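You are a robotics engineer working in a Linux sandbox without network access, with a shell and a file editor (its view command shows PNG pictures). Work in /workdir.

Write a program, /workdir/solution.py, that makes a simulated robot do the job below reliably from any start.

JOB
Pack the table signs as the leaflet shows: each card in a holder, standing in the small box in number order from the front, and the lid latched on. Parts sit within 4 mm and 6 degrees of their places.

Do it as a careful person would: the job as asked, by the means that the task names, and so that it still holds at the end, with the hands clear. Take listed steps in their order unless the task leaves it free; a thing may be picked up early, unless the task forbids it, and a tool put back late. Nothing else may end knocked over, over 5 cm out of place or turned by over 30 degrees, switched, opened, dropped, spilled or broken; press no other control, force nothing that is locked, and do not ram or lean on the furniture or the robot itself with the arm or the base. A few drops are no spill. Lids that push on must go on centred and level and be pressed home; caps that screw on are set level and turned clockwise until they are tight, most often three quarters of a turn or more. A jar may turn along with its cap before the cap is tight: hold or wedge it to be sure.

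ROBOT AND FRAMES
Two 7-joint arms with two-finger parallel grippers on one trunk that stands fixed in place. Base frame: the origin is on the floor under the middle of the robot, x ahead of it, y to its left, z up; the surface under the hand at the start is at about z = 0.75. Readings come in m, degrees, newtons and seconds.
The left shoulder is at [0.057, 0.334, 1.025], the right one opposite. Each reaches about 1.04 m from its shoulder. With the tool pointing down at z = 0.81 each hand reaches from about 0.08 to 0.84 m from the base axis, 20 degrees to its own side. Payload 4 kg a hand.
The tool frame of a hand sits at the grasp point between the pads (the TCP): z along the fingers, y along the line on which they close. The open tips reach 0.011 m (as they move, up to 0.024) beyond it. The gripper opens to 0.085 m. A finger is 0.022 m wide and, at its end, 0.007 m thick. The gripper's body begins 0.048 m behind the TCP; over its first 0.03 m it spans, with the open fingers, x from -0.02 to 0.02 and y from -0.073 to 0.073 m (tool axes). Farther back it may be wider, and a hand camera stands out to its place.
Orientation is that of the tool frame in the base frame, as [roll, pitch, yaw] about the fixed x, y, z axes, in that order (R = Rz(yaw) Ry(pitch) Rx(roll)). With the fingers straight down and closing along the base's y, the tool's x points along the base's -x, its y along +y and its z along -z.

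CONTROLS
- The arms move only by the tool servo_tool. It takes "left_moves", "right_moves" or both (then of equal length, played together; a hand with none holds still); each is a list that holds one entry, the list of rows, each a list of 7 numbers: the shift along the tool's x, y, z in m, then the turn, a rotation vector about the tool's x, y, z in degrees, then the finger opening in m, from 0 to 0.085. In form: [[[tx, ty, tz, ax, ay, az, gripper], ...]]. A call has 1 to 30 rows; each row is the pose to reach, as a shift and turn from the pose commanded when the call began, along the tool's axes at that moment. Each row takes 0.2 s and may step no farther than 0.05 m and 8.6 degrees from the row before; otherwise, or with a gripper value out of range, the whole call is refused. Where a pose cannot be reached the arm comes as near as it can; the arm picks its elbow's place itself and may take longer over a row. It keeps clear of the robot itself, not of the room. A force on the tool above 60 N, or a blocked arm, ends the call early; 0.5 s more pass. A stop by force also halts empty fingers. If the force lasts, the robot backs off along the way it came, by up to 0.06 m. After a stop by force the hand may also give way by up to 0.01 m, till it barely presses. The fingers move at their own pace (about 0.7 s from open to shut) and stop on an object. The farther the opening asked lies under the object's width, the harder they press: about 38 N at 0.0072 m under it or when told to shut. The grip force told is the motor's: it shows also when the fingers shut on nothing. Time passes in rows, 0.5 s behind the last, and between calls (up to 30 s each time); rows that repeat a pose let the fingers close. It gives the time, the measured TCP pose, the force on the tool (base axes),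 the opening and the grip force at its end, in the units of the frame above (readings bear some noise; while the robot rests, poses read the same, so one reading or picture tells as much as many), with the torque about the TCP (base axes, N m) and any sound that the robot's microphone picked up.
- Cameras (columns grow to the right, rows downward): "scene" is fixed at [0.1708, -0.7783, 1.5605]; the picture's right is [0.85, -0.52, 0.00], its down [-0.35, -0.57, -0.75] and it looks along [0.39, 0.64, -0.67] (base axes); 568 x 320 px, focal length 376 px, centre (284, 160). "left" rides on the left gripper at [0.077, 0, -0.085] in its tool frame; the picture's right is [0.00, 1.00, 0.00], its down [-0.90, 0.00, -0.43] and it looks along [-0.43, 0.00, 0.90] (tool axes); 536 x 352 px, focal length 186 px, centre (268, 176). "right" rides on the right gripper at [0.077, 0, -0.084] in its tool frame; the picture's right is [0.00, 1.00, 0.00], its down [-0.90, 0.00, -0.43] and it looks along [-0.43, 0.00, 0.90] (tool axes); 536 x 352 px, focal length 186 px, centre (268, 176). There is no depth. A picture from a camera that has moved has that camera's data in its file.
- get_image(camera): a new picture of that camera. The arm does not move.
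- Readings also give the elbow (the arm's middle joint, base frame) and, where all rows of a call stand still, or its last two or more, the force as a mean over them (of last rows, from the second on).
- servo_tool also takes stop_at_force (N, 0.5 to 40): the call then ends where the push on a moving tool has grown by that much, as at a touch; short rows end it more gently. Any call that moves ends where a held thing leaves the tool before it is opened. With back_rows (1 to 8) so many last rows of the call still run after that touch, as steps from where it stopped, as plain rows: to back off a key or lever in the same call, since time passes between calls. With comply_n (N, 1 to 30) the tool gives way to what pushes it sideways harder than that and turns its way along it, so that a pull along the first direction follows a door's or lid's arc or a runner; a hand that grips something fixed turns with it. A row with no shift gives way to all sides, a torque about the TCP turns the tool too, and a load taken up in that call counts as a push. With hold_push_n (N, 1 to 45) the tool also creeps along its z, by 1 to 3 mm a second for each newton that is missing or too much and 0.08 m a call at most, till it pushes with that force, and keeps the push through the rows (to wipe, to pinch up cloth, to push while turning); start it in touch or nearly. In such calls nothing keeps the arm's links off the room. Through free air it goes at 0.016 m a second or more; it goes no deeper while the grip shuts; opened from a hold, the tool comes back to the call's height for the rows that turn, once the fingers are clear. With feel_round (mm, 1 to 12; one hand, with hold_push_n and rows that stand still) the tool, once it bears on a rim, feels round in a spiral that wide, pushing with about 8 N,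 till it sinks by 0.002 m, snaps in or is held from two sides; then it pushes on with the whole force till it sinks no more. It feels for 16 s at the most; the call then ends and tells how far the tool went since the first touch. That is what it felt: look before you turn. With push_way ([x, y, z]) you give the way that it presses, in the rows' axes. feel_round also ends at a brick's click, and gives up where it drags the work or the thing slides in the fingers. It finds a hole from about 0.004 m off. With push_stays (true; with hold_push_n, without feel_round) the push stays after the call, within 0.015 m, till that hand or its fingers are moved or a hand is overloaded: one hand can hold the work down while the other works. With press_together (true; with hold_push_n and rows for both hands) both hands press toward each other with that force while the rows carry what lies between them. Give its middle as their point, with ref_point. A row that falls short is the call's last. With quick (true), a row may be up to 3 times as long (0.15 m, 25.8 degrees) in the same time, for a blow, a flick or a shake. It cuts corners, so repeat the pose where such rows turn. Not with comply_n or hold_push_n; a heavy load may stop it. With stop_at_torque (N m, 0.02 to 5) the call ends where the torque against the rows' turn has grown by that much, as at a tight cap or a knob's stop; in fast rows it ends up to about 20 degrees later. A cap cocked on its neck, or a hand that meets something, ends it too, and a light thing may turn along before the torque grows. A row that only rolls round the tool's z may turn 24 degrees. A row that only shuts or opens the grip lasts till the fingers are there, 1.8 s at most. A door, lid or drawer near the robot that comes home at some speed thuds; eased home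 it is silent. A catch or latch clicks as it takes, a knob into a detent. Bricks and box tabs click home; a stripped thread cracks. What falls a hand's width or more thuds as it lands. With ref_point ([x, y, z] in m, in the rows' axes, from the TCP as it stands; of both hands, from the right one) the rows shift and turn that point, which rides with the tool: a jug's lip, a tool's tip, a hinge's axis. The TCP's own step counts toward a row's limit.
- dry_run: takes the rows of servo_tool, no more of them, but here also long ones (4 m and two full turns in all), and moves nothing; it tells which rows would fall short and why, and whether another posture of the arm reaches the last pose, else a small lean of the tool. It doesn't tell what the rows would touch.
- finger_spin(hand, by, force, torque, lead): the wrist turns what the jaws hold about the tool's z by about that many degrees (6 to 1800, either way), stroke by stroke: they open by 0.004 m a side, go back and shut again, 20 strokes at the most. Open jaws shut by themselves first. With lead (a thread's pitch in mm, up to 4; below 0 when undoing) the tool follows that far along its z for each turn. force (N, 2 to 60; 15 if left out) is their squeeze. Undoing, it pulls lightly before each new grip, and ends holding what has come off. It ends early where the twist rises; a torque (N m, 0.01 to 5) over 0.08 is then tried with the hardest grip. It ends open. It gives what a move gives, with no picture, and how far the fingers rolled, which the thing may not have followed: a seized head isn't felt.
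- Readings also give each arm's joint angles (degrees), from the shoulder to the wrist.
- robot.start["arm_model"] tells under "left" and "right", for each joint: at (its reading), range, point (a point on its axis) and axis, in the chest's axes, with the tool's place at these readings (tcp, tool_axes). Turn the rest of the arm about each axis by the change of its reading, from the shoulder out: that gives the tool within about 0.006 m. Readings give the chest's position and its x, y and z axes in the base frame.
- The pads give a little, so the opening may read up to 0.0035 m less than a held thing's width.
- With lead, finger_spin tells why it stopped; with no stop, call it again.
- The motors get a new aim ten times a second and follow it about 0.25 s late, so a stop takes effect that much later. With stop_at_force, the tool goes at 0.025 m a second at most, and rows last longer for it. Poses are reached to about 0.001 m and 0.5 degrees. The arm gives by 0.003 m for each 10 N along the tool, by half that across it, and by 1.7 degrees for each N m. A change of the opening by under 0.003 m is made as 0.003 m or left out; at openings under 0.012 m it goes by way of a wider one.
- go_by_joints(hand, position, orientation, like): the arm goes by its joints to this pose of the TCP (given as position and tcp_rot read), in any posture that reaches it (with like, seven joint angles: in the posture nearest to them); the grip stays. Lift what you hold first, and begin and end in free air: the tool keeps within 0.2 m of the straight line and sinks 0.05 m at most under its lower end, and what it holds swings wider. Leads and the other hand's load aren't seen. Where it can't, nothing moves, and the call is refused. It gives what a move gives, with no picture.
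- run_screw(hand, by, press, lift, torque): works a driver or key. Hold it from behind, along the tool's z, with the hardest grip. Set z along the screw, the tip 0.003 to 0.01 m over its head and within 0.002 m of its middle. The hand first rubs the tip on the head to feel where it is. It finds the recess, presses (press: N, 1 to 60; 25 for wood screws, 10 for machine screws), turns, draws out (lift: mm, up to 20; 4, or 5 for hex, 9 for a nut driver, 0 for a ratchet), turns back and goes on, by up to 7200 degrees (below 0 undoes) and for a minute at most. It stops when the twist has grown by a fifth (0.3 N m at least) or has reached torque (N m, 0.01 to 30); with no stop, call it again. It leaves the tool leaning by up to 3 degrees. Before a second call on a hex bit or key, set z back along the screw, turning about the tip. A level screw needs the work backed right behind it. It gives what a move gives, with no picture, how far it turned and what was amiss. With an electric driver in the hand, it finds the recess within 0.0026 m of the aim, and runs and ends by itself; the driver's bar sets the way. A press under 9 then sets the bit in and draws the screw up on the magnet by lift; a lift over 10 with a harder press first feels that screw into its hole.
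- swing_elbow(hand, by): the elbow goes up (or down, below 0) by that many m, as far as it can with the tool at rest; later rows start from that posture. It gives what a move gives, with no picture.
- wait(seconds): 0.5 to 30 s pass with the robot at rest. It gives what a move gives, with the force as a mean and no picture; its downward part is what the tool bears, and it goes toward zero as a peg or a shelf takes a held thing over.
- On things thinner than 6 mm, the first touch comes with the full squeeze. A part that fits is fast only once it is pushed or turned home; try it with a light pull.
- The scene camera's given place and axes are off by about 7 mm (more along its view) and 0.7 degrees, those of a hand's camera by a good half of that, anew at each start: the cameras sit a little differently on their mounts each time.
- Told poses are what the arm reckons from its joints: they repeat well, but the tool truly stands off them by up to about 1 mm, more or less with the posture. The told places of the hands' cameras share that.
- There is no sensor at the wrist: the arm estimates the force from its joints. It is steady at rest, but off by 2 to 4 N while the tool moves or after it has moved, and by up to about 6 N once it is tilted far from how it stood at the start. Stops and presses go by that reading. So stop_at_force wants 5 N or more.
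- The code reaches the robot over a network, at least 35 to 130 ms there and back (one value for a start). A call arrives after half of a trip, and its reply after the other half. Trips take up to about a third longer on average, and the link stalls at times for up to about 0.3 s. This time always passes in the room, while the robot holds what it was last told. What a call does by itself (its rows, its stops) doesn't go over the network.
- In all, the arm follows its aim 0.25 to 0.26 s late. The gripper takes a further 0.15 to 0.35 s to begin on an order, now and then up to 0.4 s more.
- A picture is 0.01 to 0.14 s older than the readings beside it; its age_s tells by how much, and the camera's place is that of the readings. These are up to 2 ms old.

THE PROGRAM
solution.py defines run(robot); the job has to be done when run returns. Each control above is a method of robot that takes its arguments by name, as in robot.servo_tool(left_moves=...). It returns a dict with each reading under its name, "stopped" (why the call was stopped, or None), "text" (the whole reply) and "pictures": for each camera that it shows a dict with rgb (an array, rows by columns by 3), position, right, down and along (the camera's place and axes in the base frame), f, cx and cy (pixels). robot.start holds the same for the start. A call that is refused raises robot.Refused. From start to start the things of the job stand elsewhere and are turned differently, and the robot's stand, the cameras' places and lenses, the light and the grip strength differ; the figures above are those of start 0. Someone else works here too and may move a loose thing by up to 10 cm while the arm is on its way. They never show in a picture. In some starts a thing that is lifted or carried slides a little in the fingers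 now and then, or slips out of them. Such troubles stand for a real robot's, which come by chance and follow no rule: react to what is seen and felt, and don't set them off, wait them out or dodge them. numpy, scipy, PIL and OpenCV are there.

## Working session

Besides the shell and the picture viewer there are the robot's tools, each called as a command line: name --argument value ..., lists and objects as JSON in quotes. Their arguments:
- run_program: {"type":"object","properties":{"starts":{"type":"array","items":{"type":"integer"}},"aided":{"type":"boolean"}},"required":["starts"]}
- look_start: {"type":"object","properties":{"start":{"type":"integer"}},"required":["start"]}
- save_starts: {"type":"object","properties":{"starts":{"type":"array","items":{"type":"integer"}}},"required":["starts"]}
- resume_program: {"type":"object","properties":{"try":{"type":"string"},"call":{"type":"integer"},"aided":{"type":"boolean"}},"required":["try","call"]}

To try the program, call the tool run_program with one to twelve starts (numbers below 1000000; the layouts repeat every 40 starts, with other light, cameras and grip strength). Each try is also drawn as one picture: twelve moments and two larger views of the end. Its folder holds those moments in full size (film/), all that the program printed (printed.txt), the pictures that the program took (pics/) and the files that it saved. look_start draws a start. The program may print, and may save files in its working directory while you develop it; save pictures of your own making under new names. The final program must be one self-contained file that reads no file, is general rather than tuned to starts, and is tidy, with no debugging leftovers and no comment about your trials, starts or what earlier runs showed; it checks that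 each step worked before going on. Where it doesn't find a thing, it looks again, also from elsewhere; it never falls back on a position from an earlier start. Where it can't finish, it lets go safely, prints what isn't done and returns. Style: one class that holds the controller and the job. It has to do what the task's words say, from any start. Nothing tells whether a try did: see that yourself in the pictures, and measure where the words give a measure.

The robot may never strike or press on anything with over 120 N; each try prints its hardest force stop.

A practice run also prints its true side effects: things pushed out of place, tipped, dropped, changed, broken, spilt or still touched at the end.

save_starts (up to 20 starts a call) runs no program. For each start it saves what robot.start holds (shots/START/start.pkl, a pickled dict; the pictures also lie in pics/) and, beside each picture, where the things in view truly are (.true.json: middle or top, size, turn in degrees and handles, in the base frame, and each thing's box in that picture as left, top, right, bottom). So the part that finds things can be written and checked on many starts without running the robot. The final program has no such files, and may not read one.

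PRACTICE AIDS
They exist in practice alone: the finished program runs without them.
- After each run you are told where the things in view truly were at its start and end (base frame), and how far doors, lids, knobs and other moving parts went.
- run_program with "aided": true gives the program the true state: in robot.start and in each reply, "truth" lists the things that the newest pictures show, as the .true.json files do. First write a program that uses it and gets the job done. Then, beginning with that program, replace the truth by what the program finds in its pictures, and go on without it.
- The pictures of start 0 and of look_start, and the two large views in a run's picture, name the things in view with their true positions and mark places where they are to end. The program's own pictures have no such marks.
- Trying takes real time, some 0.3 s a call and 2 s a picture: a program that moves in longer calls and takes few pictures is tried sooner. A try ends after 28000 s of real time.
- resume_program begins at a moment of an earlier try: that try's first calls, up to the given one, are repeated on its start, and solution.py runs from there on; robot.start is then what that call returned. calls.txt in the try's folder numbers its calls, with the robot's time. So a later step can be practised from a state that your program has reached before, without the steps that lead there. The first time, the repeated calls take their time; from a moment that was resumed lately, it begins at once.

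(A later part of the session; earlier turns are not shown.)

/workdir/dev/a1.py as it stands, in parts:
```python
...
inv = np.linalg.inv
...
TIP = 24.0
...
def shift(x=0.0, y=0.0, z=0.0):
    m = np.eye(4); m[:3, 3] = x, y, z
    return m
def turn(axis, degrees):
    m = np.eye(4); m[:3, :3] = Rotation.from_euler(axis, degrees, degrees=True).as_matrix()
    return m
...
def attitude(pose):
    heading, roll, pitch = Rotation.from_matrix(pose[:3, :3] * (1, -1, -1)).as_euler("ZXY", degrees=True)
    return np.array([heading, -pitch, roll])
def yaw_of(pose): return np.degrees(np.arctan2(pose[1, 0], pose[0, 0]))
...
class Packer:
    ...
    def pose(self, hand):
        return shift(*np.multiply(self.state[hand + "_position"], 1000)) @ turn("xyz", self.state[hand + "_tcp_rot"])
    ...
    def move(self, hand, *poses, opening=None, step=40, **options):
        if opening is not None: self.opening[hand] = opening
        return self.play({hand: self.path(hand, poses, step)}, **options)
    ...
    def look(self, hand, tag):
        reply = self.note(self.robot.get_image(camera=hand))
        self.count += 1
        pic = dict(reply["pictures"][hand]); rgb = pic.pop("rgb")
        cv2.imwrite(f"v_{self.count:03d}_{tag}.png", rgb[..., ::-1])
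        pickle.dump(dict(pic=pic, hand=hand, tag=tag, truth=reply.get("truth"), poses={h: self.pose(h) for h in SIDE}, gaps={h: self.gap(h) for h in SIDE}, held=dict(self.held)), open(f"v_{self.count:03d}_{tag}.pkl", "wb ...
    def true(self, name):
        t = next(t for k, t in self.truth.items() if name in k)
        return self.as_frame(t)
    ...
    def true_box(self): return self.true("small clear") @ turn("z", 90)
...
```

View /workdir/v/a.png

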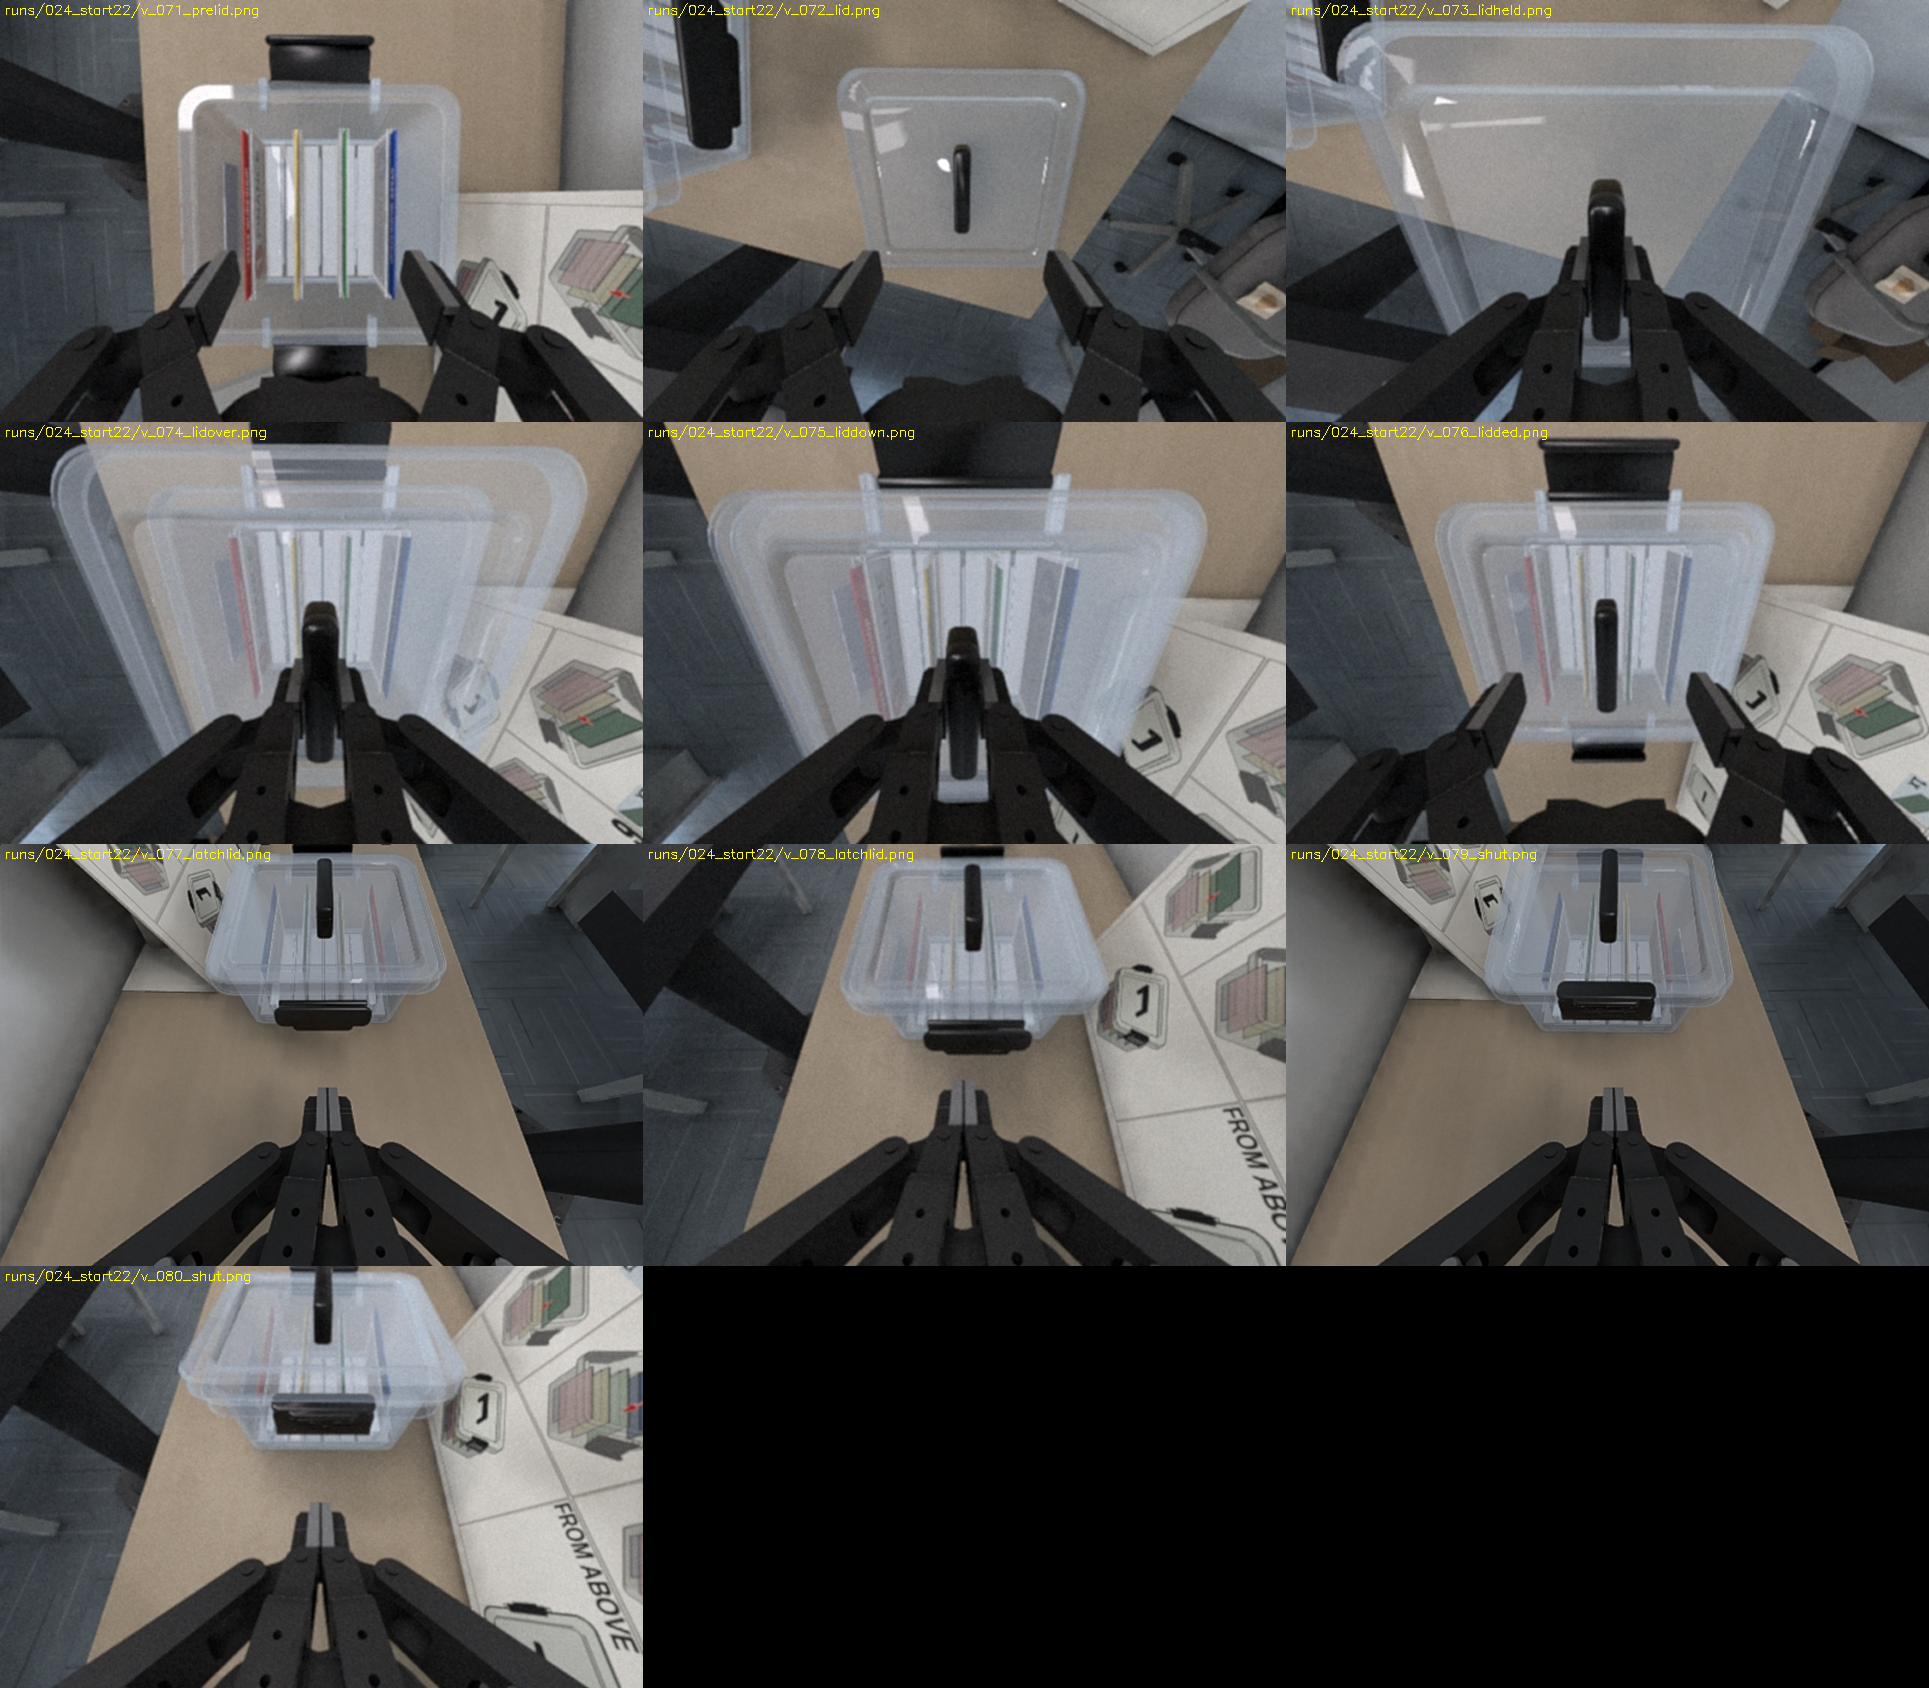

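```bash
cd /workdir; cat > dev/x1.py <<'E'
def run(robot):
    p=Packer(robot); h='right'; p.opening[h]=0; rng=np.random.default_rng(1)
    p.look(h,'x'); 
    def rel():
        lid=p.true('lid'); t=p.pose(h)
        d=(inv(t)@lid)[:3,3]
        return shift(d[0],0,d[2])@turn('x',180)
    held=shift(0,0,TIP+11)@turn('x',180); yaw0=-1.0
    for k in range(40):
        box=p.true_box()
        r=rel()
        if abs(r[0,3]-held[0,3])>2: held[0,3]=r[0,3]
        off=np.r_[rng.uniform(-1.5,1.5,2),rng.uniform(-0.6,0.6)]*(k>0)
        down=box@shift(off[0],off[1],81)@turn('z',90+off[2])@inv(held)
        p.move(h,shift(z=20)@down,step=15); p.move(h,shift(z=8)@down,step=6)
        p.move(h,shift(z=-10)@down,step=4,stop_at_force=6)
        q=inv(box)@p.pose(h)@held
        b2=p.true_box()
        print(k,'asked',off,'got',q[:3,3],np.round(attitude(q@turn('x',180)),2).tolist(),'F',p.state[h+'_force'],'box',(b2-box)[:3,3],round(yaw_of(b2)),'slid',round(rel()[0,3]-held[0,3]),p.truth['lid with the black handle']['tilt'])
        p.move(h,shift(z=22)@p.aim[h],step=8)
E
cat dev/a1.py dev/x1.py > solution.py
```

```text
(no output)
```

resume_program --try "024_start22" --call 226 --aided true

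```text
start 22: the program ran to its end; ended at 559 s after 161 calls; force stops 2, the hardest at 60 N; side effects: sign lid is still touched; picture: runs/025_start22/film.png
truly, at the start (base frame, m): small clear box middle [0.699, -0.247, 0.797], turned -91.0 degrees; lid with the black handle middle [0.662, -0.536, 0.769], turned 20.0 degrees; acrylic sign holder middle [0.551, 0.027, 0.781], turned -98.0 degrees; red table card middle [0.727, 0.172, 0.791], turned -20.0 degrees; acrylic sign holder middle [0.651, -0.04, 0.781], turned 94.0 degrees; yellow table card middle [0.707, 0.116, 0.791], turned -20.0 degrees; acrylic sign holder middle [0.728, -0.038, 0.781], turned 90.0 degrees; green table card middle [0.737, 0.2, 0.791], turned -20.0 degrees; acrylic sign holder middle [0.884, -0.118, 0.781], turned -95.0 degrees; blue table card middle [0.716, 0.14, 0.791], turned -20.0 degrees; brown kit box left side middle [0.567, 0.563, 0.751], turned to 0.0 degrees (shut 90.0, open 0.0); brown kit box left back ear middle [0.567, 0.686, 0.751], turned to 0.0 degrees (shut 90.0, open 0.0); brown kit box left front ear middle [0.567, 0.441, 0.751], turned to -0.0 degrees (shut 90.0, open 0.0); brown kit box middle [0.69, 0.563, 0.751], turned 0.0 degrees; brown kit box left lid wing middle [0.577, 0.808, 0.751], turned to 0.0 degrees (shut 90.0, open 0.0); brown kit box back wall middle [0.69, 0.686, 0.751], turned to -0.0 degrees (shut 90.0, open 0.0)
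truly, at the end (base frame, m): small clear box middle [0.723, -0.176, 0.797], turned -82.0 degrees; lid with the black handle middle [0.722, -0.175, 0.872], turned 98.0 degrees; acrylic sign holder middle [0.783, -0.168, 0.785], turned -82.0 degrees; red table card middle [0.662, -0.185, 0.793], turned -82.0 degrees; acrylic sign holder middle [0.662, -0.185, 0.785], turned 98.0 degrees; yellow table card middle [0.703, -0.179, 0.793], turned -82.0 degrees; acrylic sign holder middle [0.703, -0.179, 0.785], turned 98.0 degrees; green table card middle [0.743, -0.175, 0.793], turned -82.0 degrees; acrylic sign holder middle [0.743, -0.174, 0.785], turned -82.0 degrees; blue table card middle [0.783, -0.167, 0.793], turned -82.0 degrees; left latch of the small box middle [0.706, -0.056, 0.83], turned to 69.4 degrees (shut 0.0, open 158.0); right latch of the small box middle [0.74, -0.298, 0.827], turned to 79.3 degrees (shut 0.0, open 158.0); table sign leaflet middle [0.9, -0.441, 0.895], turned -92.0 degrees; brown kit box left front ear middle [0.567, 0.441, 0.751], turned to -0.0 degrees (shut 90.0, open 0.0); brown kit box left side middle [0.567, 0.563, 0.751], turned to 0.0 degrees (shut 90.0, open 0.0); card rack middle [0.723, 0.162, 0.76], turned -20.0 degrees
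truly, parts that move: brown kit box left side turns from 90 (shut) to 0 (open) degrees: 0 at the start, 0 to 0 on the way, 0 at the end; brown kit box left back ear turns from 90 (shut) to 0 (open) degrees: 0 at the start, 0 to 0 on the way, 0 at the end; brown kit box left front ear turns from 90 (shut) to 0 (open) degrees: -0 at the start, -0 to -0 on the way, -0 at the end; brown kit box left lid wing turns from 90 (shut) to 0 (open) degrees: 0 at the start, 0 to 0 on the way, 0 at the end; brown kit box back wall turns from 90 (shut) to 0 (open) degrees: -0 at the start, -0 to -0 on the way, -0 at the end; right latch of the small box turns from 0 (shut) to 158 (open) degrees: 158 at the start, 23.8 to 158 on the way, 79.3 at the end; left latch of the small box turns from 0 (shut) to 158 (open) degrees: 158 at the start, 66.4 to 158 on the way, 69.4 at the end; brown kit box front wall turns from 90 (shut) to 0 (open) degrees: -0 at the start, -0 to -0 on the way, -0 at the end
4, -0.175, 0.858] 98.0 1
  MOVED lid with the black handle [0.724, -0.175, 0.858] [0.724, -0.175, 0.85] 98.0 0
34 asked [1.1 0.4 0.4] got [ 1.2  0.2 80.4] [90.3, -0.1, 0.0] F [-2.1, 0.7, 2.8] box [0. 0. 0.] 8 slid 1 0
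  MOVED lid with the black handle [0.724, -0.175, 0.85] [0.724, -0.175, 0.873] 98.0 0
  MOVED lid with the black handle [0.724, -0.175, 0.873] [0.722, -0.175, 0.871] 98.0 0
  MOVED lid with the black handle [0.722, -0.175, 0.871] [0.722, -0.175, 0.859] 98.0 0
  MOVED lid with the black handle [0.722, -0.175, 0.859] [0.723, -0.175, 0.851] 98.0 0
35 asked [-0.5  0.1 -0.4] got [ 0.1  0.6 80.5] [89.8, -0.0, -0.1] F [0.0, 1.3, 0.7] box [0. 0. 0.] 8 slid 0 0
  MOVED lid with the black handle [0.723, -0.175, 0.851] [0.722, -0.176, 0.872] 98.0 0
  MOVED lid with the black handle [0.724, -0.177, 0.871] [0.724, -0.176, 0.858] 97.0 0
  MOVED lid with the black handle [0.724, -0.176, 0.858] [0.724, -0.176, 0.85] 97.0 0
36 asked [ 1.5 -0.8 -0.3] got [ 1.4 -0.7 80.4] [89.3, 0.0, -0.1] F [0.4, 1.0, 0.4] box [0. 0. 0.] 8 slid 1 0
  MOVED lid with the black handle [0.724, -0.176, 0.85] [0.724, -0.177, 0.872] 98.0 0
  MOVED lid with the black handle [0.724, -0.177, 0.872] [0.721, -0.177, 0.871] 98.0 0
  MOVED lid with the black handle [0.721, -0.177, 0.871] [0.722, -0.177, 0.858] 98.0 0
  MOVED lid with the black handle [0.722, -0.177, 0.858] [0.722, -0.176, 0.85] 98.0 0
37 asked [-1.3 -0.7  0.3] got [-1.2 -0.6 80.3] [90.3, -0.0, -0.1] F [-2.1, 1.1, 1.7] box [0. 0. 0.] 8 slid 1 0
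  MOVED lid with the black handle [0.722, -0.176, 0.85] [0.721, -0.177, 0.873] 98.0 0
  MOVED lid with the black handle [0.721, -0.177, 0.873] [0.724, -0.177, 0.871] 98.0 1
  MOVED lid with the black handle [0.724, -0.177, 0.871] [0.723, -0.177, 0.859] 98.0 0
  MOVED lid with the black handle [0.723, -0.177, 0.859] [0.724, -0.177, 0.851] 98.0 0
38 asked [ 0.6 -1.1 -0.1] got [ 0.9 -1.5 80.5] [89.9, 0.1, 0.1] F [0.3, 1.6, 0.9] box [0. 0. 0.] 8 slid 0 0
  MOVED lid with the black handle [0.724, -0.177, 0.851] [0.724, -0.177, 0.873] 98.0 0
  MOVED lid with the black handle [0.724, -0.177, 0.873] [0.722, -0.175, 0.87] 98.0 0
  MOVED lid with the black handle [0.722, -0.175, 0.87] [0.722, -0.175, 0.859] 98.0 0
  MOVED lid with the black handle [0.722, -0.175, 0.859] [0.723, -0.175, 0.851] 98.0 0
39 asked [-0.2  0.5 -0.1] got [ 0.2  0.9 80.4] [89.9, -0.0, -0.1] F [-0.1, 2.4, 0.6] box [0. 0. 0.] 8 slid 0 0
  MOVED lid with the black handle [0.723, -0.175, 0.851] [0.722, -0.175, 0.873] 98.0 0
```

```bash
cd /workdir; grep -v 'MOVED.*card' runs/025_start22/printed.txt
```

```text
  MOVED lid with the black handle [0.698, -0.246, 0.87] [0.698, -0.246, 0.858] 89.0 0
  MOVED lid with the black handle [0.698, -0.246, 0.858] [0.699, -0.246, 0.85] 89.0 0
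0 asked [ 0.  0. -0.] got [-0.1 -0.4 81. ] [90.4, -0.0, 0.0] F [0.7, 0.8, -0.7] box [0. 0. 0.] -1 slid 0 0
  MOVED lid with the black handle [0.699, -0.246, 0.85] [0.698, -0.247, 0.872] 89.0 0
  MOVED lid with the black handle [0.698, -0.247, 0.872] [0.7, -0.246, 0.87] 89.0 0
  MOVED lid with the black handle [0.7, -0.246, 0.87] [0.7, -0.246, 0.858] 89.0 0
  MOVED lid with the black handle [0.7, -0.246, 0.858] [0.701, -0.247, 0.85] 89.0 0
1 asked [ 1.3 -0.6 -0.1] got [ 1.7 -0.5 80.8] [89.9, -0.0, 0.0] F [-1.6, 1.1, 4.6] box [0. 0. 0.] -1 slid 0 0
  MOVED lid with the black handle [0.701, -0.247, 0.85] [0.7, -0.246, 0.873] 89.0 0
  MOVED lid with the black handle [0.7, -0.246, 0.873] [0.7, -0.246, 0.87] 89.0 0
  MOVED lid with the black handle [0.7, -0.246, 0.87] [0.699, -0.246, 0.858] 89.0 0
  MOVED lid with the black handle [0.699, -0.246, 0.858] [0.7, -0.246, 0.851] 89.0 0
2 asked [ 1.  -0.3  0.1] got [ 1.  -0.6 80.7] [89.9, -0.0, 0.0] F [0.0, 1.9, 0.2] box [0. 0. 0.] -1 slid 1 0
  MOVED lid with the black handle [0.7, -0.246, 0.851] [0.699, -0.246, 0.873] 89.0 0
  MOVED lid with the black handle [0.699, -0.246, 0.873] [0.697, -0.245, 0.871] 89.0 0
  MOVED lid with the black handle [0.697, -0.245, 0.871] [0.698, -0.246, 0.858] 89.0 0
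  MOVED lid with the black handle [0.698, -0.246, 0.858] [0.698, -0.245, 0.851] 89.0 0
3 asked [-1.4  0.8  0. ] got [-0.8  0.7 80.8] [90.3, -0.0, -0.1] F [0.4, -1.2, -0.9] box [0. 0. 0.] -1 slid 0 0
  MOVED lid with the black handle [0.698, -0.245, 0.851] [0.697, -0.244, 0.873] 89.0 0
  MOVED lid with the black handle [0.698, -0.245, 0.871] [0.698, -0.245, 0.859] 89.0 0
  MOVED lid with the black handle [0.698, -0.245, 0.859] [0.698, -0.245, 0.851] 89.0 0
4 asked [-0.5  0.9 -0.2] got [-0.8  0.8 80.9] [89.5, -0.0, -0.1] F [-1.1, 1.2, 0.2] box [0. 0. 0.] -1 slid 0 0
  MOVED lid with the black handle [0.698, -0.245, 0.851] [0.698, -0.245, 0.872] 89.0 0
  MOVED lid with the black handle [0.699, -0.247, 0.871] [0.699, -0.247, 0.858] 89.0 0
  MOVED lid with the black handle [0.699, -0.247, 0.858] [0.698, -0.247, 0.85] 89.0 0
5 asked [-0.1 -1.1 -0.1] got [-0.3 -0.8 80.8] [90.0, -0.0, -0.1] F [0.2, 0.4, -1.0] box [0. 0. 0.] -1 slid 0 0
  MOVED lid with the black handle [0.698, -0.247, 0.85] [0.698, -0.247, 0.872] 89.0 0
  MOVED lid with the black handle [0.698, -0.247, 0.871] [0.698, -0.246, 0.858] 90.0 0
  MOVED lid with the black handle [0.698, -0.246, 0.858] [0.698, -0.246, 0.851] 90.0 0
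6 asked [-0.9 -0.7  0.3] got [-0.8 -0.5 80.8] [90.5, 0.1, -0.1] F [-1.4, -0.6, 0.9] box [0. 0. 0.] -1 slid 0 0
  MOVED lid with the black handle [0.698, -0.246, 0.851] [0.698, -0.247, 0.872] 90.0 0
  MOVED lid with the black handle [0.698, -0.246, 0.871] [0.698, -0.246, 0.858] 90.0 0
  MOVED lid with the black handle [0.698, -0.246, 0.858] [0.698, -0.246, 0.851] 90.0 0
7 asked [-0.7 -0.   0.6] got [-0.5  0.1 80.8] [90.5, 0.0, -0.1] F [-0.1, 0.8, -0.1] box [0. 0. 0.] -1 slid 0 0
  MOVED lid with the black handle [0.698, -0.246, 0.851] [0.698, -0.247, 0.873] 90.0 0
  MOVED lid with the black handle [0.698, -0.247, 0.873] [0.7, -0.245, 0.871] 89.0 1
  MOVED lid with the black handle [0.7, -0.245, 0.871] [0.7, -0.245, 0.859] 89.0 0
  MOVED lid with the black handle [0.7, -0.245, 0.859] [0.7, -0.245, 0.851] 89.0 0
8 asked [1.4 0.7 0. ] got [ 1.2  0.7 80.7] [90.0, -0.0, 0.0] F [-1.2, 1.5, -1.0] box [0. 0. 0.] -1 slid 0 0
  MOVED lid with the black handle [0.7, -0.245, 0.851] [0.7, -0.246, 0.873] 89.0 0
  MOVED lid with the black handle [0.699, -0.247, 0.871] [0.698, -0.246, 0.858] 90.0 0
  MOVED lid with the black handle [0.698, -0.246, 0.858] [0.698, -0.247, 0.85] 90.0 0
9 asked [-0.7 -1.   0.6] got [-0.4 -1.2 80.7] [90.5, 0.0, -0.1] F [-0.8, 0.7, -0.6] box [0. 0. 0.] -1 slid 0 0
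  MOVED lid with the black handle [0.698, -0.247, 0.85] [0.698, -0.247, 0.873] 90.0 0
  MOVED lid with the black handle [0.698, -0.246, 0.871] [0.699, -0.247, 0.859] 90.0 0
  MOVED lid with the black handle [0.699, -0.247, 0.859] [0.699, -0.247, 0.851] 89.0 0
10 asked [ 0.  -1.2  0.1] got [ 0.5 -1.  80.6] [90.0, -0.0, -0.0] F [0.2, -0.2, 1.7] box [0. 0. 0.] -1 slid 0 0
  MOVED lid with the black handle [0.699, -0.247, 0.851] [0.699, -0.247, 0.872] 89.0 0
  MOVED lid with the black handle [0.699, -0.246, 0.871] [0.699, -0.246, 0.859] 90.0 0
  MOVED lid with the black handle [0.699, -0.246, 0.859] [0.7, -0.246, 0.851] 90.0 0
11 asked [0.8 0.3 0.5] got [ 1.   0.3 80.6] [90.5, -0.0, 0.0] F [-0.3, 2.4, 1.2] box [0. 0. 0.] -1 slid 0 0
  MOVED lid with the black handle [0.7, -0.246, 0.851] [0.699, -0.245, 0.872] 90.0 0
  MOVED lid with the black handle [0.698, -0.246, 0.871] [0.698, -0.245, 0.859] 89.0 0
  MOVED lid with the black handle [0.698, -0.245, 0.859] [0.697, -0.245, 0.851] 89.0 0
12 asked [-1.4  0.1 -0. ] got [-1.4  0.5 80.6] [90.0, -0.0, 0.0] F [-0.5, 1.2, -1.2] box [0. 0. 0.] -1 slid 0 0
  MOVED lid with the black handle [0.697, -0.245, 0.851] [0.697, -0.246, 0.873] 89.0 0
  MOVED lid with the black handle [0.697, -0.246, 0.871] [0.698, -0.246, 0.859] 90.0 0
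  MOVED lid with the black handle [0.698, -0.246, 0.859] [0.698, -0.246, 0.85] 90.0 0
13 asked [-1.3  0.4  0.4] got [-1.   0.1 80.8] [90.5, -0.0, 0.0] F [-0.1, 2.3, -0.1] box [0. 0. 0.] -1 slid 0 0
  MOVED lid with the black handle [0.698, -0.246, 0.85] [0.697, -0.246, 0.872] 90.0 0
  MOVED lid with the black handle [0.697, -0.246, 0.872] [0.699, -0.247, 0.87] 90.0 0
  MOVED lid with the black handle [0.699, -0.247, 0.87] [0.699, -0.246, 0.858] 90.0 0
  MOVED lid with the black handle [0.699, -0.246, 0.858] [0.699, -0.246, 0.85] 90.0 0
14 asked [ 0.3 -0.7  0.4] got [ 0.6 -0.2 80.5] [90.5, -0.0, 0.0] F [-0.4, 1.3, 1.0] box [0. 0. 0.] -1 slid 0 0
  MOVED lid with the black handle [0.699, -0.246, 0.85] [0.699, -0.246, 0.872] 90.0 0
  MOVED lid with the black handle [0.699, -0.245, 0.871] [0.699, -0.246, 0.859] 89.0 0
  MOVED lid with the black handle [0.699, -0.246, 0.859] [0.699, -0.246, 0.85] 89.0 0
15 asked [0.  0.  0.3] got [ 0.8 -0.2 80.4] [89.9, -0.0, 0.0] F [1.1, 2.2, 1.1] box [0. 0. 0.] -1 slid 0 0
  MOVED lid with the black handle [0.699, -0.246, 0.85] [0.699, -0.246, 0.873] 90.0 0
  MOVED lid with the black handle [0.699, -0.246, 0.873] [0.697, -0.244, 0.871] 90.0 0
  MOVED lid with the black handle [0.697, -0.244, 0.871] [0.698, -0.245, 0.859] 89.0 0
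  MOVED lid with the black handle [0.698, -0.245, 0.859] [0.698, -0.245, 0.851] 90.0 0
16 asked [-1.1  1.   0.2] got [-0.9  0.6 80.5] [90.4, 0.1, 0.0] F [-0.2, 0.2, -0.6] box [0. 0. 0.] -1 slid 0 0
  MOVED lid with the black handle [0.698, -0.245, 0.851] [0.697, -0.245, 0.873] 90.0 0
  MOVED lid with the black handle [0.697, -0.245, 0.873] [0.699, -0.246, 0.871] 90.0 0
  MOVED lid with the black handle [0.699, -0.246, 0.871] [0.699, -0.246, 0.859] 90.0 0
  MOVED lid with the black handle [0.699, -0.246, 0.859] [0.7, -0.246, 0.85] 90.0 0
17 asked [ 0.9 -0.9  0.4] got [ 1.5 -0.7 80.3] [90.5, 0.0, -0.1] F [0.2, 0.5, 1.0] box [0. 0. 0.] -1 slid 1 0
  MOVED lid with the black handle [0.7, -0.246, 0.85] [0.699, -0.246, 0.873] 89.0 0
  MOVED lid with the black handle [0.698, -0.247, 0.871] [0.698, -0.247, 0.858] 89.0 0
  MOVED lid with the black handle [0.698, -0.247, 0.858] [0.698, -0.247, 0.851] 89.0 0
18 asked [-0.9 -1.3  0.4] got [-1.2 -0.8 80.3] [90.1, 0.0, -0.1] F [0.9, 0.6, 0.9] box [0. 0. 0.] -1 slid 0 0
  MOVED lid with the black handle [0.698, -0.247, 0.851] [0.697, -0.247, 0.872] 90.0 0
  MOVED lid with the black handle [0.697, -0.247, 0.872] [0.7, -0.245, 0.871] 89.0 0
  MOVED lid with the black handle [0.7, -0.245, 0.871] [0.7, -0.245, 0.86] 89.0 0
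  MOVED lid with the black handle [0.7, -0.245, 0.86] [0.7, -0.245, 0.85] 89.0 0
19 asked [ 1.1  1.1 -0. ] got [ 1.5  0.6 80.4] [90.1, -0.1, -0.1] F [1.0, 0.3, -0.1] box [0. 0. 0.] -1 slid 0 0
  MOVED lid with the black handle [0.7, -0.245, 0.85] [0.7, -0.245, 0.873] 89.0 0
  MOVED lid with the black handle [0.7, -0.245, 0.873] [0.697, -0.247, 0.871] 89.0 1
  MOVED lid with the black handle [0.697, -0.247, 0.871] [0.697, -0.247, 0.859] 89.0 0
  MOVED lid with the black handle [0.697, -0.247, 0.859] [0.698, -0.247, 0.85] 89.0 0
20 asked [-0.7 -1.5  0.2] got [-0.6 -1.4 80.4] [90.1, -0.1, -0.0] F [-1.6, 0.4, 0.1] box [0. 0. 0.] -1 slid 0 0
  MOVED lid with the black handle [0.698, -0.247, 0.85] [0.697, -0.247, 0.873] 89.0 0
  MOVED lid with the black handle [0.697, -0.247, 0.873] [0.7, -0.244, 0.871] 89.0 0
  MOVED lid with the black handle [0.7, -0.244, 0.871] [0.699, -0.245, 0.86] 89.0 0
  MOVED lid with the black handle [0.699, -0.245, 0.86] [0.7, -0.245, 0.85] 89.0 0
21 asked [ 0.7  1.  -0.3] got [ 1.   1.1 80.4] [89.7, 0.1, -0.1] F [-1.3, 0.0, 1.4] box [0. 0. 0.] -1 slid 0 0
  MOVED lid with the black handle [0.7, -0.245, 0.85] [0.699, -0.245, 0.873] 89.0 0
  MOVED lid with the black handle [0.698, -0.245, 0.871] [0.698, -0.245, 0.858] 89.0 0
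  MOVED lid with the black handle [0.698, -0.245, 0.858] [0.697, -0.245, 0.85] 89.0 0
22 asked [-0.9  0.4  0.4] got [-1.4  0.7 80.3] [90.2, 0.1, -0.1] F [-0.6, 1.1, 1.7] box [0. 0. 0.] -1 slid 0 0
  MOVED lid with the black handle [0.697, -0.245, 0.85] [0.697, -0.245, 0.873] 89.0 0
  MOVED lid with the black handle [0.697, -0.245, 0.873] [0.7, -0.247, 0.871] 89.0 0
  MOVED lid with the black handle [0.7, -0.247, 0.871] [0.701, -0.246, 0.859] 89.0 1
  MOVED lid with the black handle [0.701, -0.246, 0.859] [0.7, -0.247, 0.85] 89.0 0
23 asked [ 1.4 -1.  -0. ] got [ 1.7 -0.7 80.2] [90.3, -0.0, 0.0] F [-0.7, 1.3, 1.1] box [0. 0. 0.] -1 slid 0 0
  MOVED lid with the black handle [0.7, -0.247, 0.85] [0.7, -0.247, 0.872] 89.0 0
  MOVED lid with the black handle [0.7, -0.246, 0.872] [0.699, -0.246, 0.858] 89.0 0
  MOVED lid with the black handle [0.699, -0.246, 0.858] [0.7, -0.246, 0.85] 89.0 0
24 asked [ 1.2 -0.2  0.1] got [ 1.6 -0.5 80.3] [89.8, -0.0, -0.0] F [-1.6, 0.8, 0.0] box [0. 0. 0.] -1 slid 0 0
  MOVED small clear box [0.699, -0.246, 0.797] [0.721, -0.215, 0.797] -83.0 0
  MOVED lid with the black handle [0.7, -0.246, 0.85] [0.704, -0.25, 0.863] 89.0 2
  STOP stopped in row 1 (right hand): the force on the tool passed its limit at 60 N (the readings are from after the stop); the commanded pose is now the measured one
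  MOVED small clear box [0.721, -0.215, 0.797] [0.723, -0.202, 0.797] -81.0 0
  MOVED lid with the black handle [0.704, -0.25, 0.863] [0.718, -0.221, 0.868] 97.0 2
  MISS right [-2.7 -2.3  3.7] [ 719.5 -214.7  886. ] [97.5 -0.   0. ] [12. 59.  7. 40. -5. 82. 89.] ['stops so far: 1, the hardest at 60 N']
  MISS right [-4.2 -0.9 -7.6] [ 719.5 -214.7  874. ] [97.5 -0.   0. ] [12. 58.  7. 41. -5. 80. 90.] ['stops so far: 1, the hardest at 60 N']
25 asked [-1.4  0.5  0.5] got [-1.7 -3.8 96.5] [90.7, -0.3, -0.3] F [-0.1, 1.3, 1.6] box [ 2. 14.  0.] 8 slid -2 2
  MOVED lid with the black handle [0.72, -0.221, 0.867] [0.72, -0.222, 0.888] 98.0 2
  MOVED lid with the black handle [0.72, -0.222, 0.888] [0.723, -0.199, 0.87] 98.0 2
  MOVED lid with the black handle [0.723, -0.199, 0.87] [0.724, -0.2, 0.859] 98.0 1
  MOVED lid with the black handle [0.724, -0.2, 0.859] [0.724, -0.2, 0.852] 98.0 1
26 asked [1.  1.2 0.2] got [ 1.8  0.2 81.7] [90.2, 0.3, -0.2] F [-0.4, 0.7, -0.1] box [0. 0. 0.] 8 slid 1 1
  MOVED lid with the black handle [0.724, -0.2, 0.852] [0.724, -0.199, 0.874] 98.0 1
  MOVED lid with the black handle [0.724, -0.199, 0.874] [0.721, -0.199, 0.871] 98.0 1
  MOVED lid with the black handle [0.721, -0.199, 0.871] [0.722, -0.2, 0.859] 98.0 1
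  MOVED lid with the black handle [0.722, -0.2, 0.859] [0.723, -0.199, 0.851] 98.0 0
27 asked [-0.8  0.8 -0.3] got [ 0.2  1.5 81.1] [89.8, 0.5, -0.1] F [0.8, 0.2, -0.6] box [0. 0. 0.] 8 slid 0 0
  MOVED lid with the black handle [0.723, -0.199, 0.851] [0.722, -0.199, 0.874] 98.0 1
  MOVED lid with the black handle [0.722, -0.199, 0.874] [0.724, -0.202, 0.871] 98.0 1
  MOVED lid with the black handle [0.724, -0.202, 0.871] [0.723, -0.202, 0.859] 98.0 1
  MOVED lid with the black handle [0.723, -0.202, 0.859] [0.725, -0.202, 0.851] 99.0 0
28 asked [ 1.  -1.3  0.4] got [ 1.7 -0.9 80.6] [90.4, 0.3, -0.1] F [-0.7, 0.9, 0.3] box [0. 0. 0.] 8 slid 0 0
  MOVED lid with the black handle [0.725, -0.202, 0.851] [0.723, -0.202, 0.872] 99.0 1
  MOVED lid with the black handle [0.721, -0.201, 0.872] [0.721, -0.201, 0.859] 98.0 1
  MOVED small clear box [0.723, -0.201, 0.797] [0.73, -0.168, 0.81] -80.0 7
  MOVED lid with the black handle [0.721, -0.201, 0.859] [0.725, -0.173, 0.884] 100.0 4
29 asked [-1.  -0.4 -0.2] got [  7.   26.6 116. ] [91.33, -0.6, -2.4] F [0.1, 11.6, 18.3] box [ 7. 33. -5.] 10 slid 1 4
  MOVED small clear box [0.73, -0.168, 0.81] [0.723, -0.176, 0.797] -82.0 0
  MOVED lid with the black handle [0.725, -0.173, 0.884] [0.722, -0.186, 0.861] 98.0 2
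  STOP stopped in row 1 (right hand): the force on the tool passed its limit at 60 N (the readings are from after the stop); the commanded pose is now the measured one
  MOVED lid with the black handle [0.722, -0.186, 0.861] [0.724, -0.178, 0.869] 98.0 3
  MOVED lid with the black handle [0.724, -0.178, 0.869] [0.724, -0.177, 0.858] 98.0 3
  MOVED lid with the black handle [0.724, -0.177, 0.858] [0.724, -0.177, 0.852] 98.0 1
30 asked [ 0.6 -1.  -0.1] got [ 1.2 -1.6 81.9] [90.0, -0.4, -0.2] F [-0.4, 0.6, -0.5] box [0. 0. 0.] 8 slid 0 1
  MOVED lid with the black handle [0.724, -0.177, 0.852] [0.724, -0.177, 0.875] 98.0 1
  MOVED lid with the black handle [0.724, -0.177, 0.875] [0.722, -0.177, 0.871] 98.0 1
  MOVED lid with the black handle [0.722, -0.177, 0.871] [0.721, -0.177, 0.859] 98.0 1
  MOVED lid with the black handle [0.721, -0.177, 0.859] [0.722, -0.177, 0.851] 98.0 0
31 asked [-1.5 -0.7 -0.1] got [-1.  -1.  81.2] [89.9, -0.3, -0.0] F [-0.6, 0.3, 0.8] box [0. 0. 0.] 8 slid 0 0
  MOVED lid with the black handle [0.722, -0.177, 0.851] [0.721, -0.177, 0.873] 98.0 1
  MOVED lid with the black handle [0.721, -0.177, 0.873] [0.721, -0.175, 0.871] 98.0 1
  MOVED lid with the black handle [0.721, -0.175, 0.871] [0.721, -0.176, 0.859] 98.0 1
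  MOVED lid with the black handle [0.721, -0.176, 0.859] [0.722, -0.175, 0.85] 98.0 0
32 asked [-1.2  0.4 -0.1] got [-0.7  0.5 80.5] [89.9, -0.4, -0.2] F [-0.5, 2.5, 0.5] box [0. 0. 0.] 8 slid 1 0
  MOVED lid with the black handle [0.722, -0.175, 0.85] [0.721, -0.176, 0.873] 98.0 0
  MOVED lid with the black handle [0.721, -0.176, 0.873] [0.723, -0.175, 0.871] 98.0 1
  MOVED lid with the black handle [0.723, -0.175, 0.871] [0.723, -0.176, 0.859] 98.0 1
  MOVED lid with the black handle [0.723, -0.176, 0.859] [0.724, -0.175, 0.85] 98.0 0
33 asked [ 0.7  0.5 -0.1] got [ 1.1  0.1 80.4] [89.9, -0.2, -0.2] F [-0.6, -0.5, -0.2] box [0. 0. 0.] 8 slid 1 0
  MOVED lid with the black handle [0.724, -0.175, 0.85] [0.723, -0.176, 0.872] 98.0 1
  MOVED lid with the black handle [0.723, -0.175, 0.87] [0.724, -0.175, 0.858] 98.0 1
  MOVED lid with the black handle [0.724, -0.175, 0.858] [0.724, -0.175, 0.85] 98.0 0
34 asked [1.1 0.4 0.4] got [ 1.2  0.2 80.4] [90.3, -0.1, 0.0] F [-2.1, 0.7, 2.8] box [0. 0. 0.] 8 slid 1 0
  MOVED lid with the black handle [0.724, -0.175, 0.85] [0.724, -0.175, 0.873] 98.0 0
  MOVED lid with the black handle [0.724, -0.175, 0.873] [0.722, -0.175, 0.871] 98.0 0
  MOVED lid with the black handle [0.722, -0.175, 0.871] [0.722, -0.175, 0.859] 98.0 0
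  MOVED lid with the black handle [0.722, -0.175, 0.859] [0.723, -0.175, 0.851] 98.0 0
35 asked [-0.5  0.1 -0.4] got [ 0.1  0.6 80.5] [89.8, -0.0, -0.1] F [0.0, 1.3, 0.7] box [0. 0. 0.] 8 slid 0 0
  MOVED lid with the black handle [0.723, -0.175, 0.851] [0.722, -0.176, 0.872] 98.0 0
  MOVED lid with the black handle [0.724, -0.177, 0.871] [0.724, -0.176, 0.858] 97.0 0
  MOVED lid with the black handle [0.724, -0.176, 0.858] [0.724, -0.176, 0.85] 97.0 0
36 asked [ 1.5 -0.8 -0.3] got [ 1.4 -0.7 80.4] [89.3, 0.0, -0.1] F [0.4, 1.0, 0.4] box [0. 0. 0.] 8 slid 1 0
  MOVED lid with the black handle [0.724, -0.176, 0.85] [0.724, -0.177, 0.872] 98.0 0
  MOVED lid with the black handle [0.724, -0.177, 0.872] [0.721, -0.177, 0.871] 98.0 0
  MOVED lid with the black handle [0.721, -0.177, 0.871] [0.722, -0.177, 0.858] 98.0 0
  MOVED lid with the black handle [0.722, -0.177, 0.858] [0.722, -0.176, 0.85] 98.0 0
37 asked [-1.3 -0.7  0.3] got [-1.2 -0.6 80.3] [90.3, -0.0, -0.1] F [-2.1, 1.1, 1.7] box [0. 0. 0.] 8 slid 1 0
  MOVED lid with the black handle [0.722, -0.176, 0.85] [0.721, -0.177, 0.873] 98.0 0
  MOVED lid with the black handle [0.721, -0.177, 0.873] [0.724, -0.177, 0.871] 98.0 1
  MOVED lid with the black handle [0.724, -0.177, 0.871] [0.723, -0.177, 0.859] 98.0 0
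  MOVED lid with the black handle [0.723, -0.177, 0.859] [0.724, -0.177, 0.851] 98.0 0
38 asked [ 0.6 -1.1 -0.1] got [ 0.9 -1.5 80.5] [89.9, 0.1, 0.1] F [0.3, 1.6, 0.9] box [0. 0. 0.] 8 slid 0 0
  MOVED lid with the black handle [0.724, -0.177, 0.851] [0.724, -0.177, 0.873] 98.0 0
  MOVED lid with the black handle [0.724, -0.177, 0.873] [0.722, -0.175, 0.87] 98.0 0
  MOVED lid with the black handle [0.722, -0.175, 0.87] [0.722, -0.175, 0.859] 98.0 0
  MOVED lid with the black handle [0.722, -0.175, 0.859] [0.723, -0.175, 0.851] 98.0 0
39 asked [-0.2  0.5 -0.1] got [ 0.2  0.9 80.4] [89.9, -0.0, -0.1] F [-0.1, 2.4, 0.6] box [0. 0. 0.] 8 slid 0 0
  MOVED lid with the black handle [0.723, -0.175, 0.851] [0.722, -0.175, 0.873] 98.0 0
```

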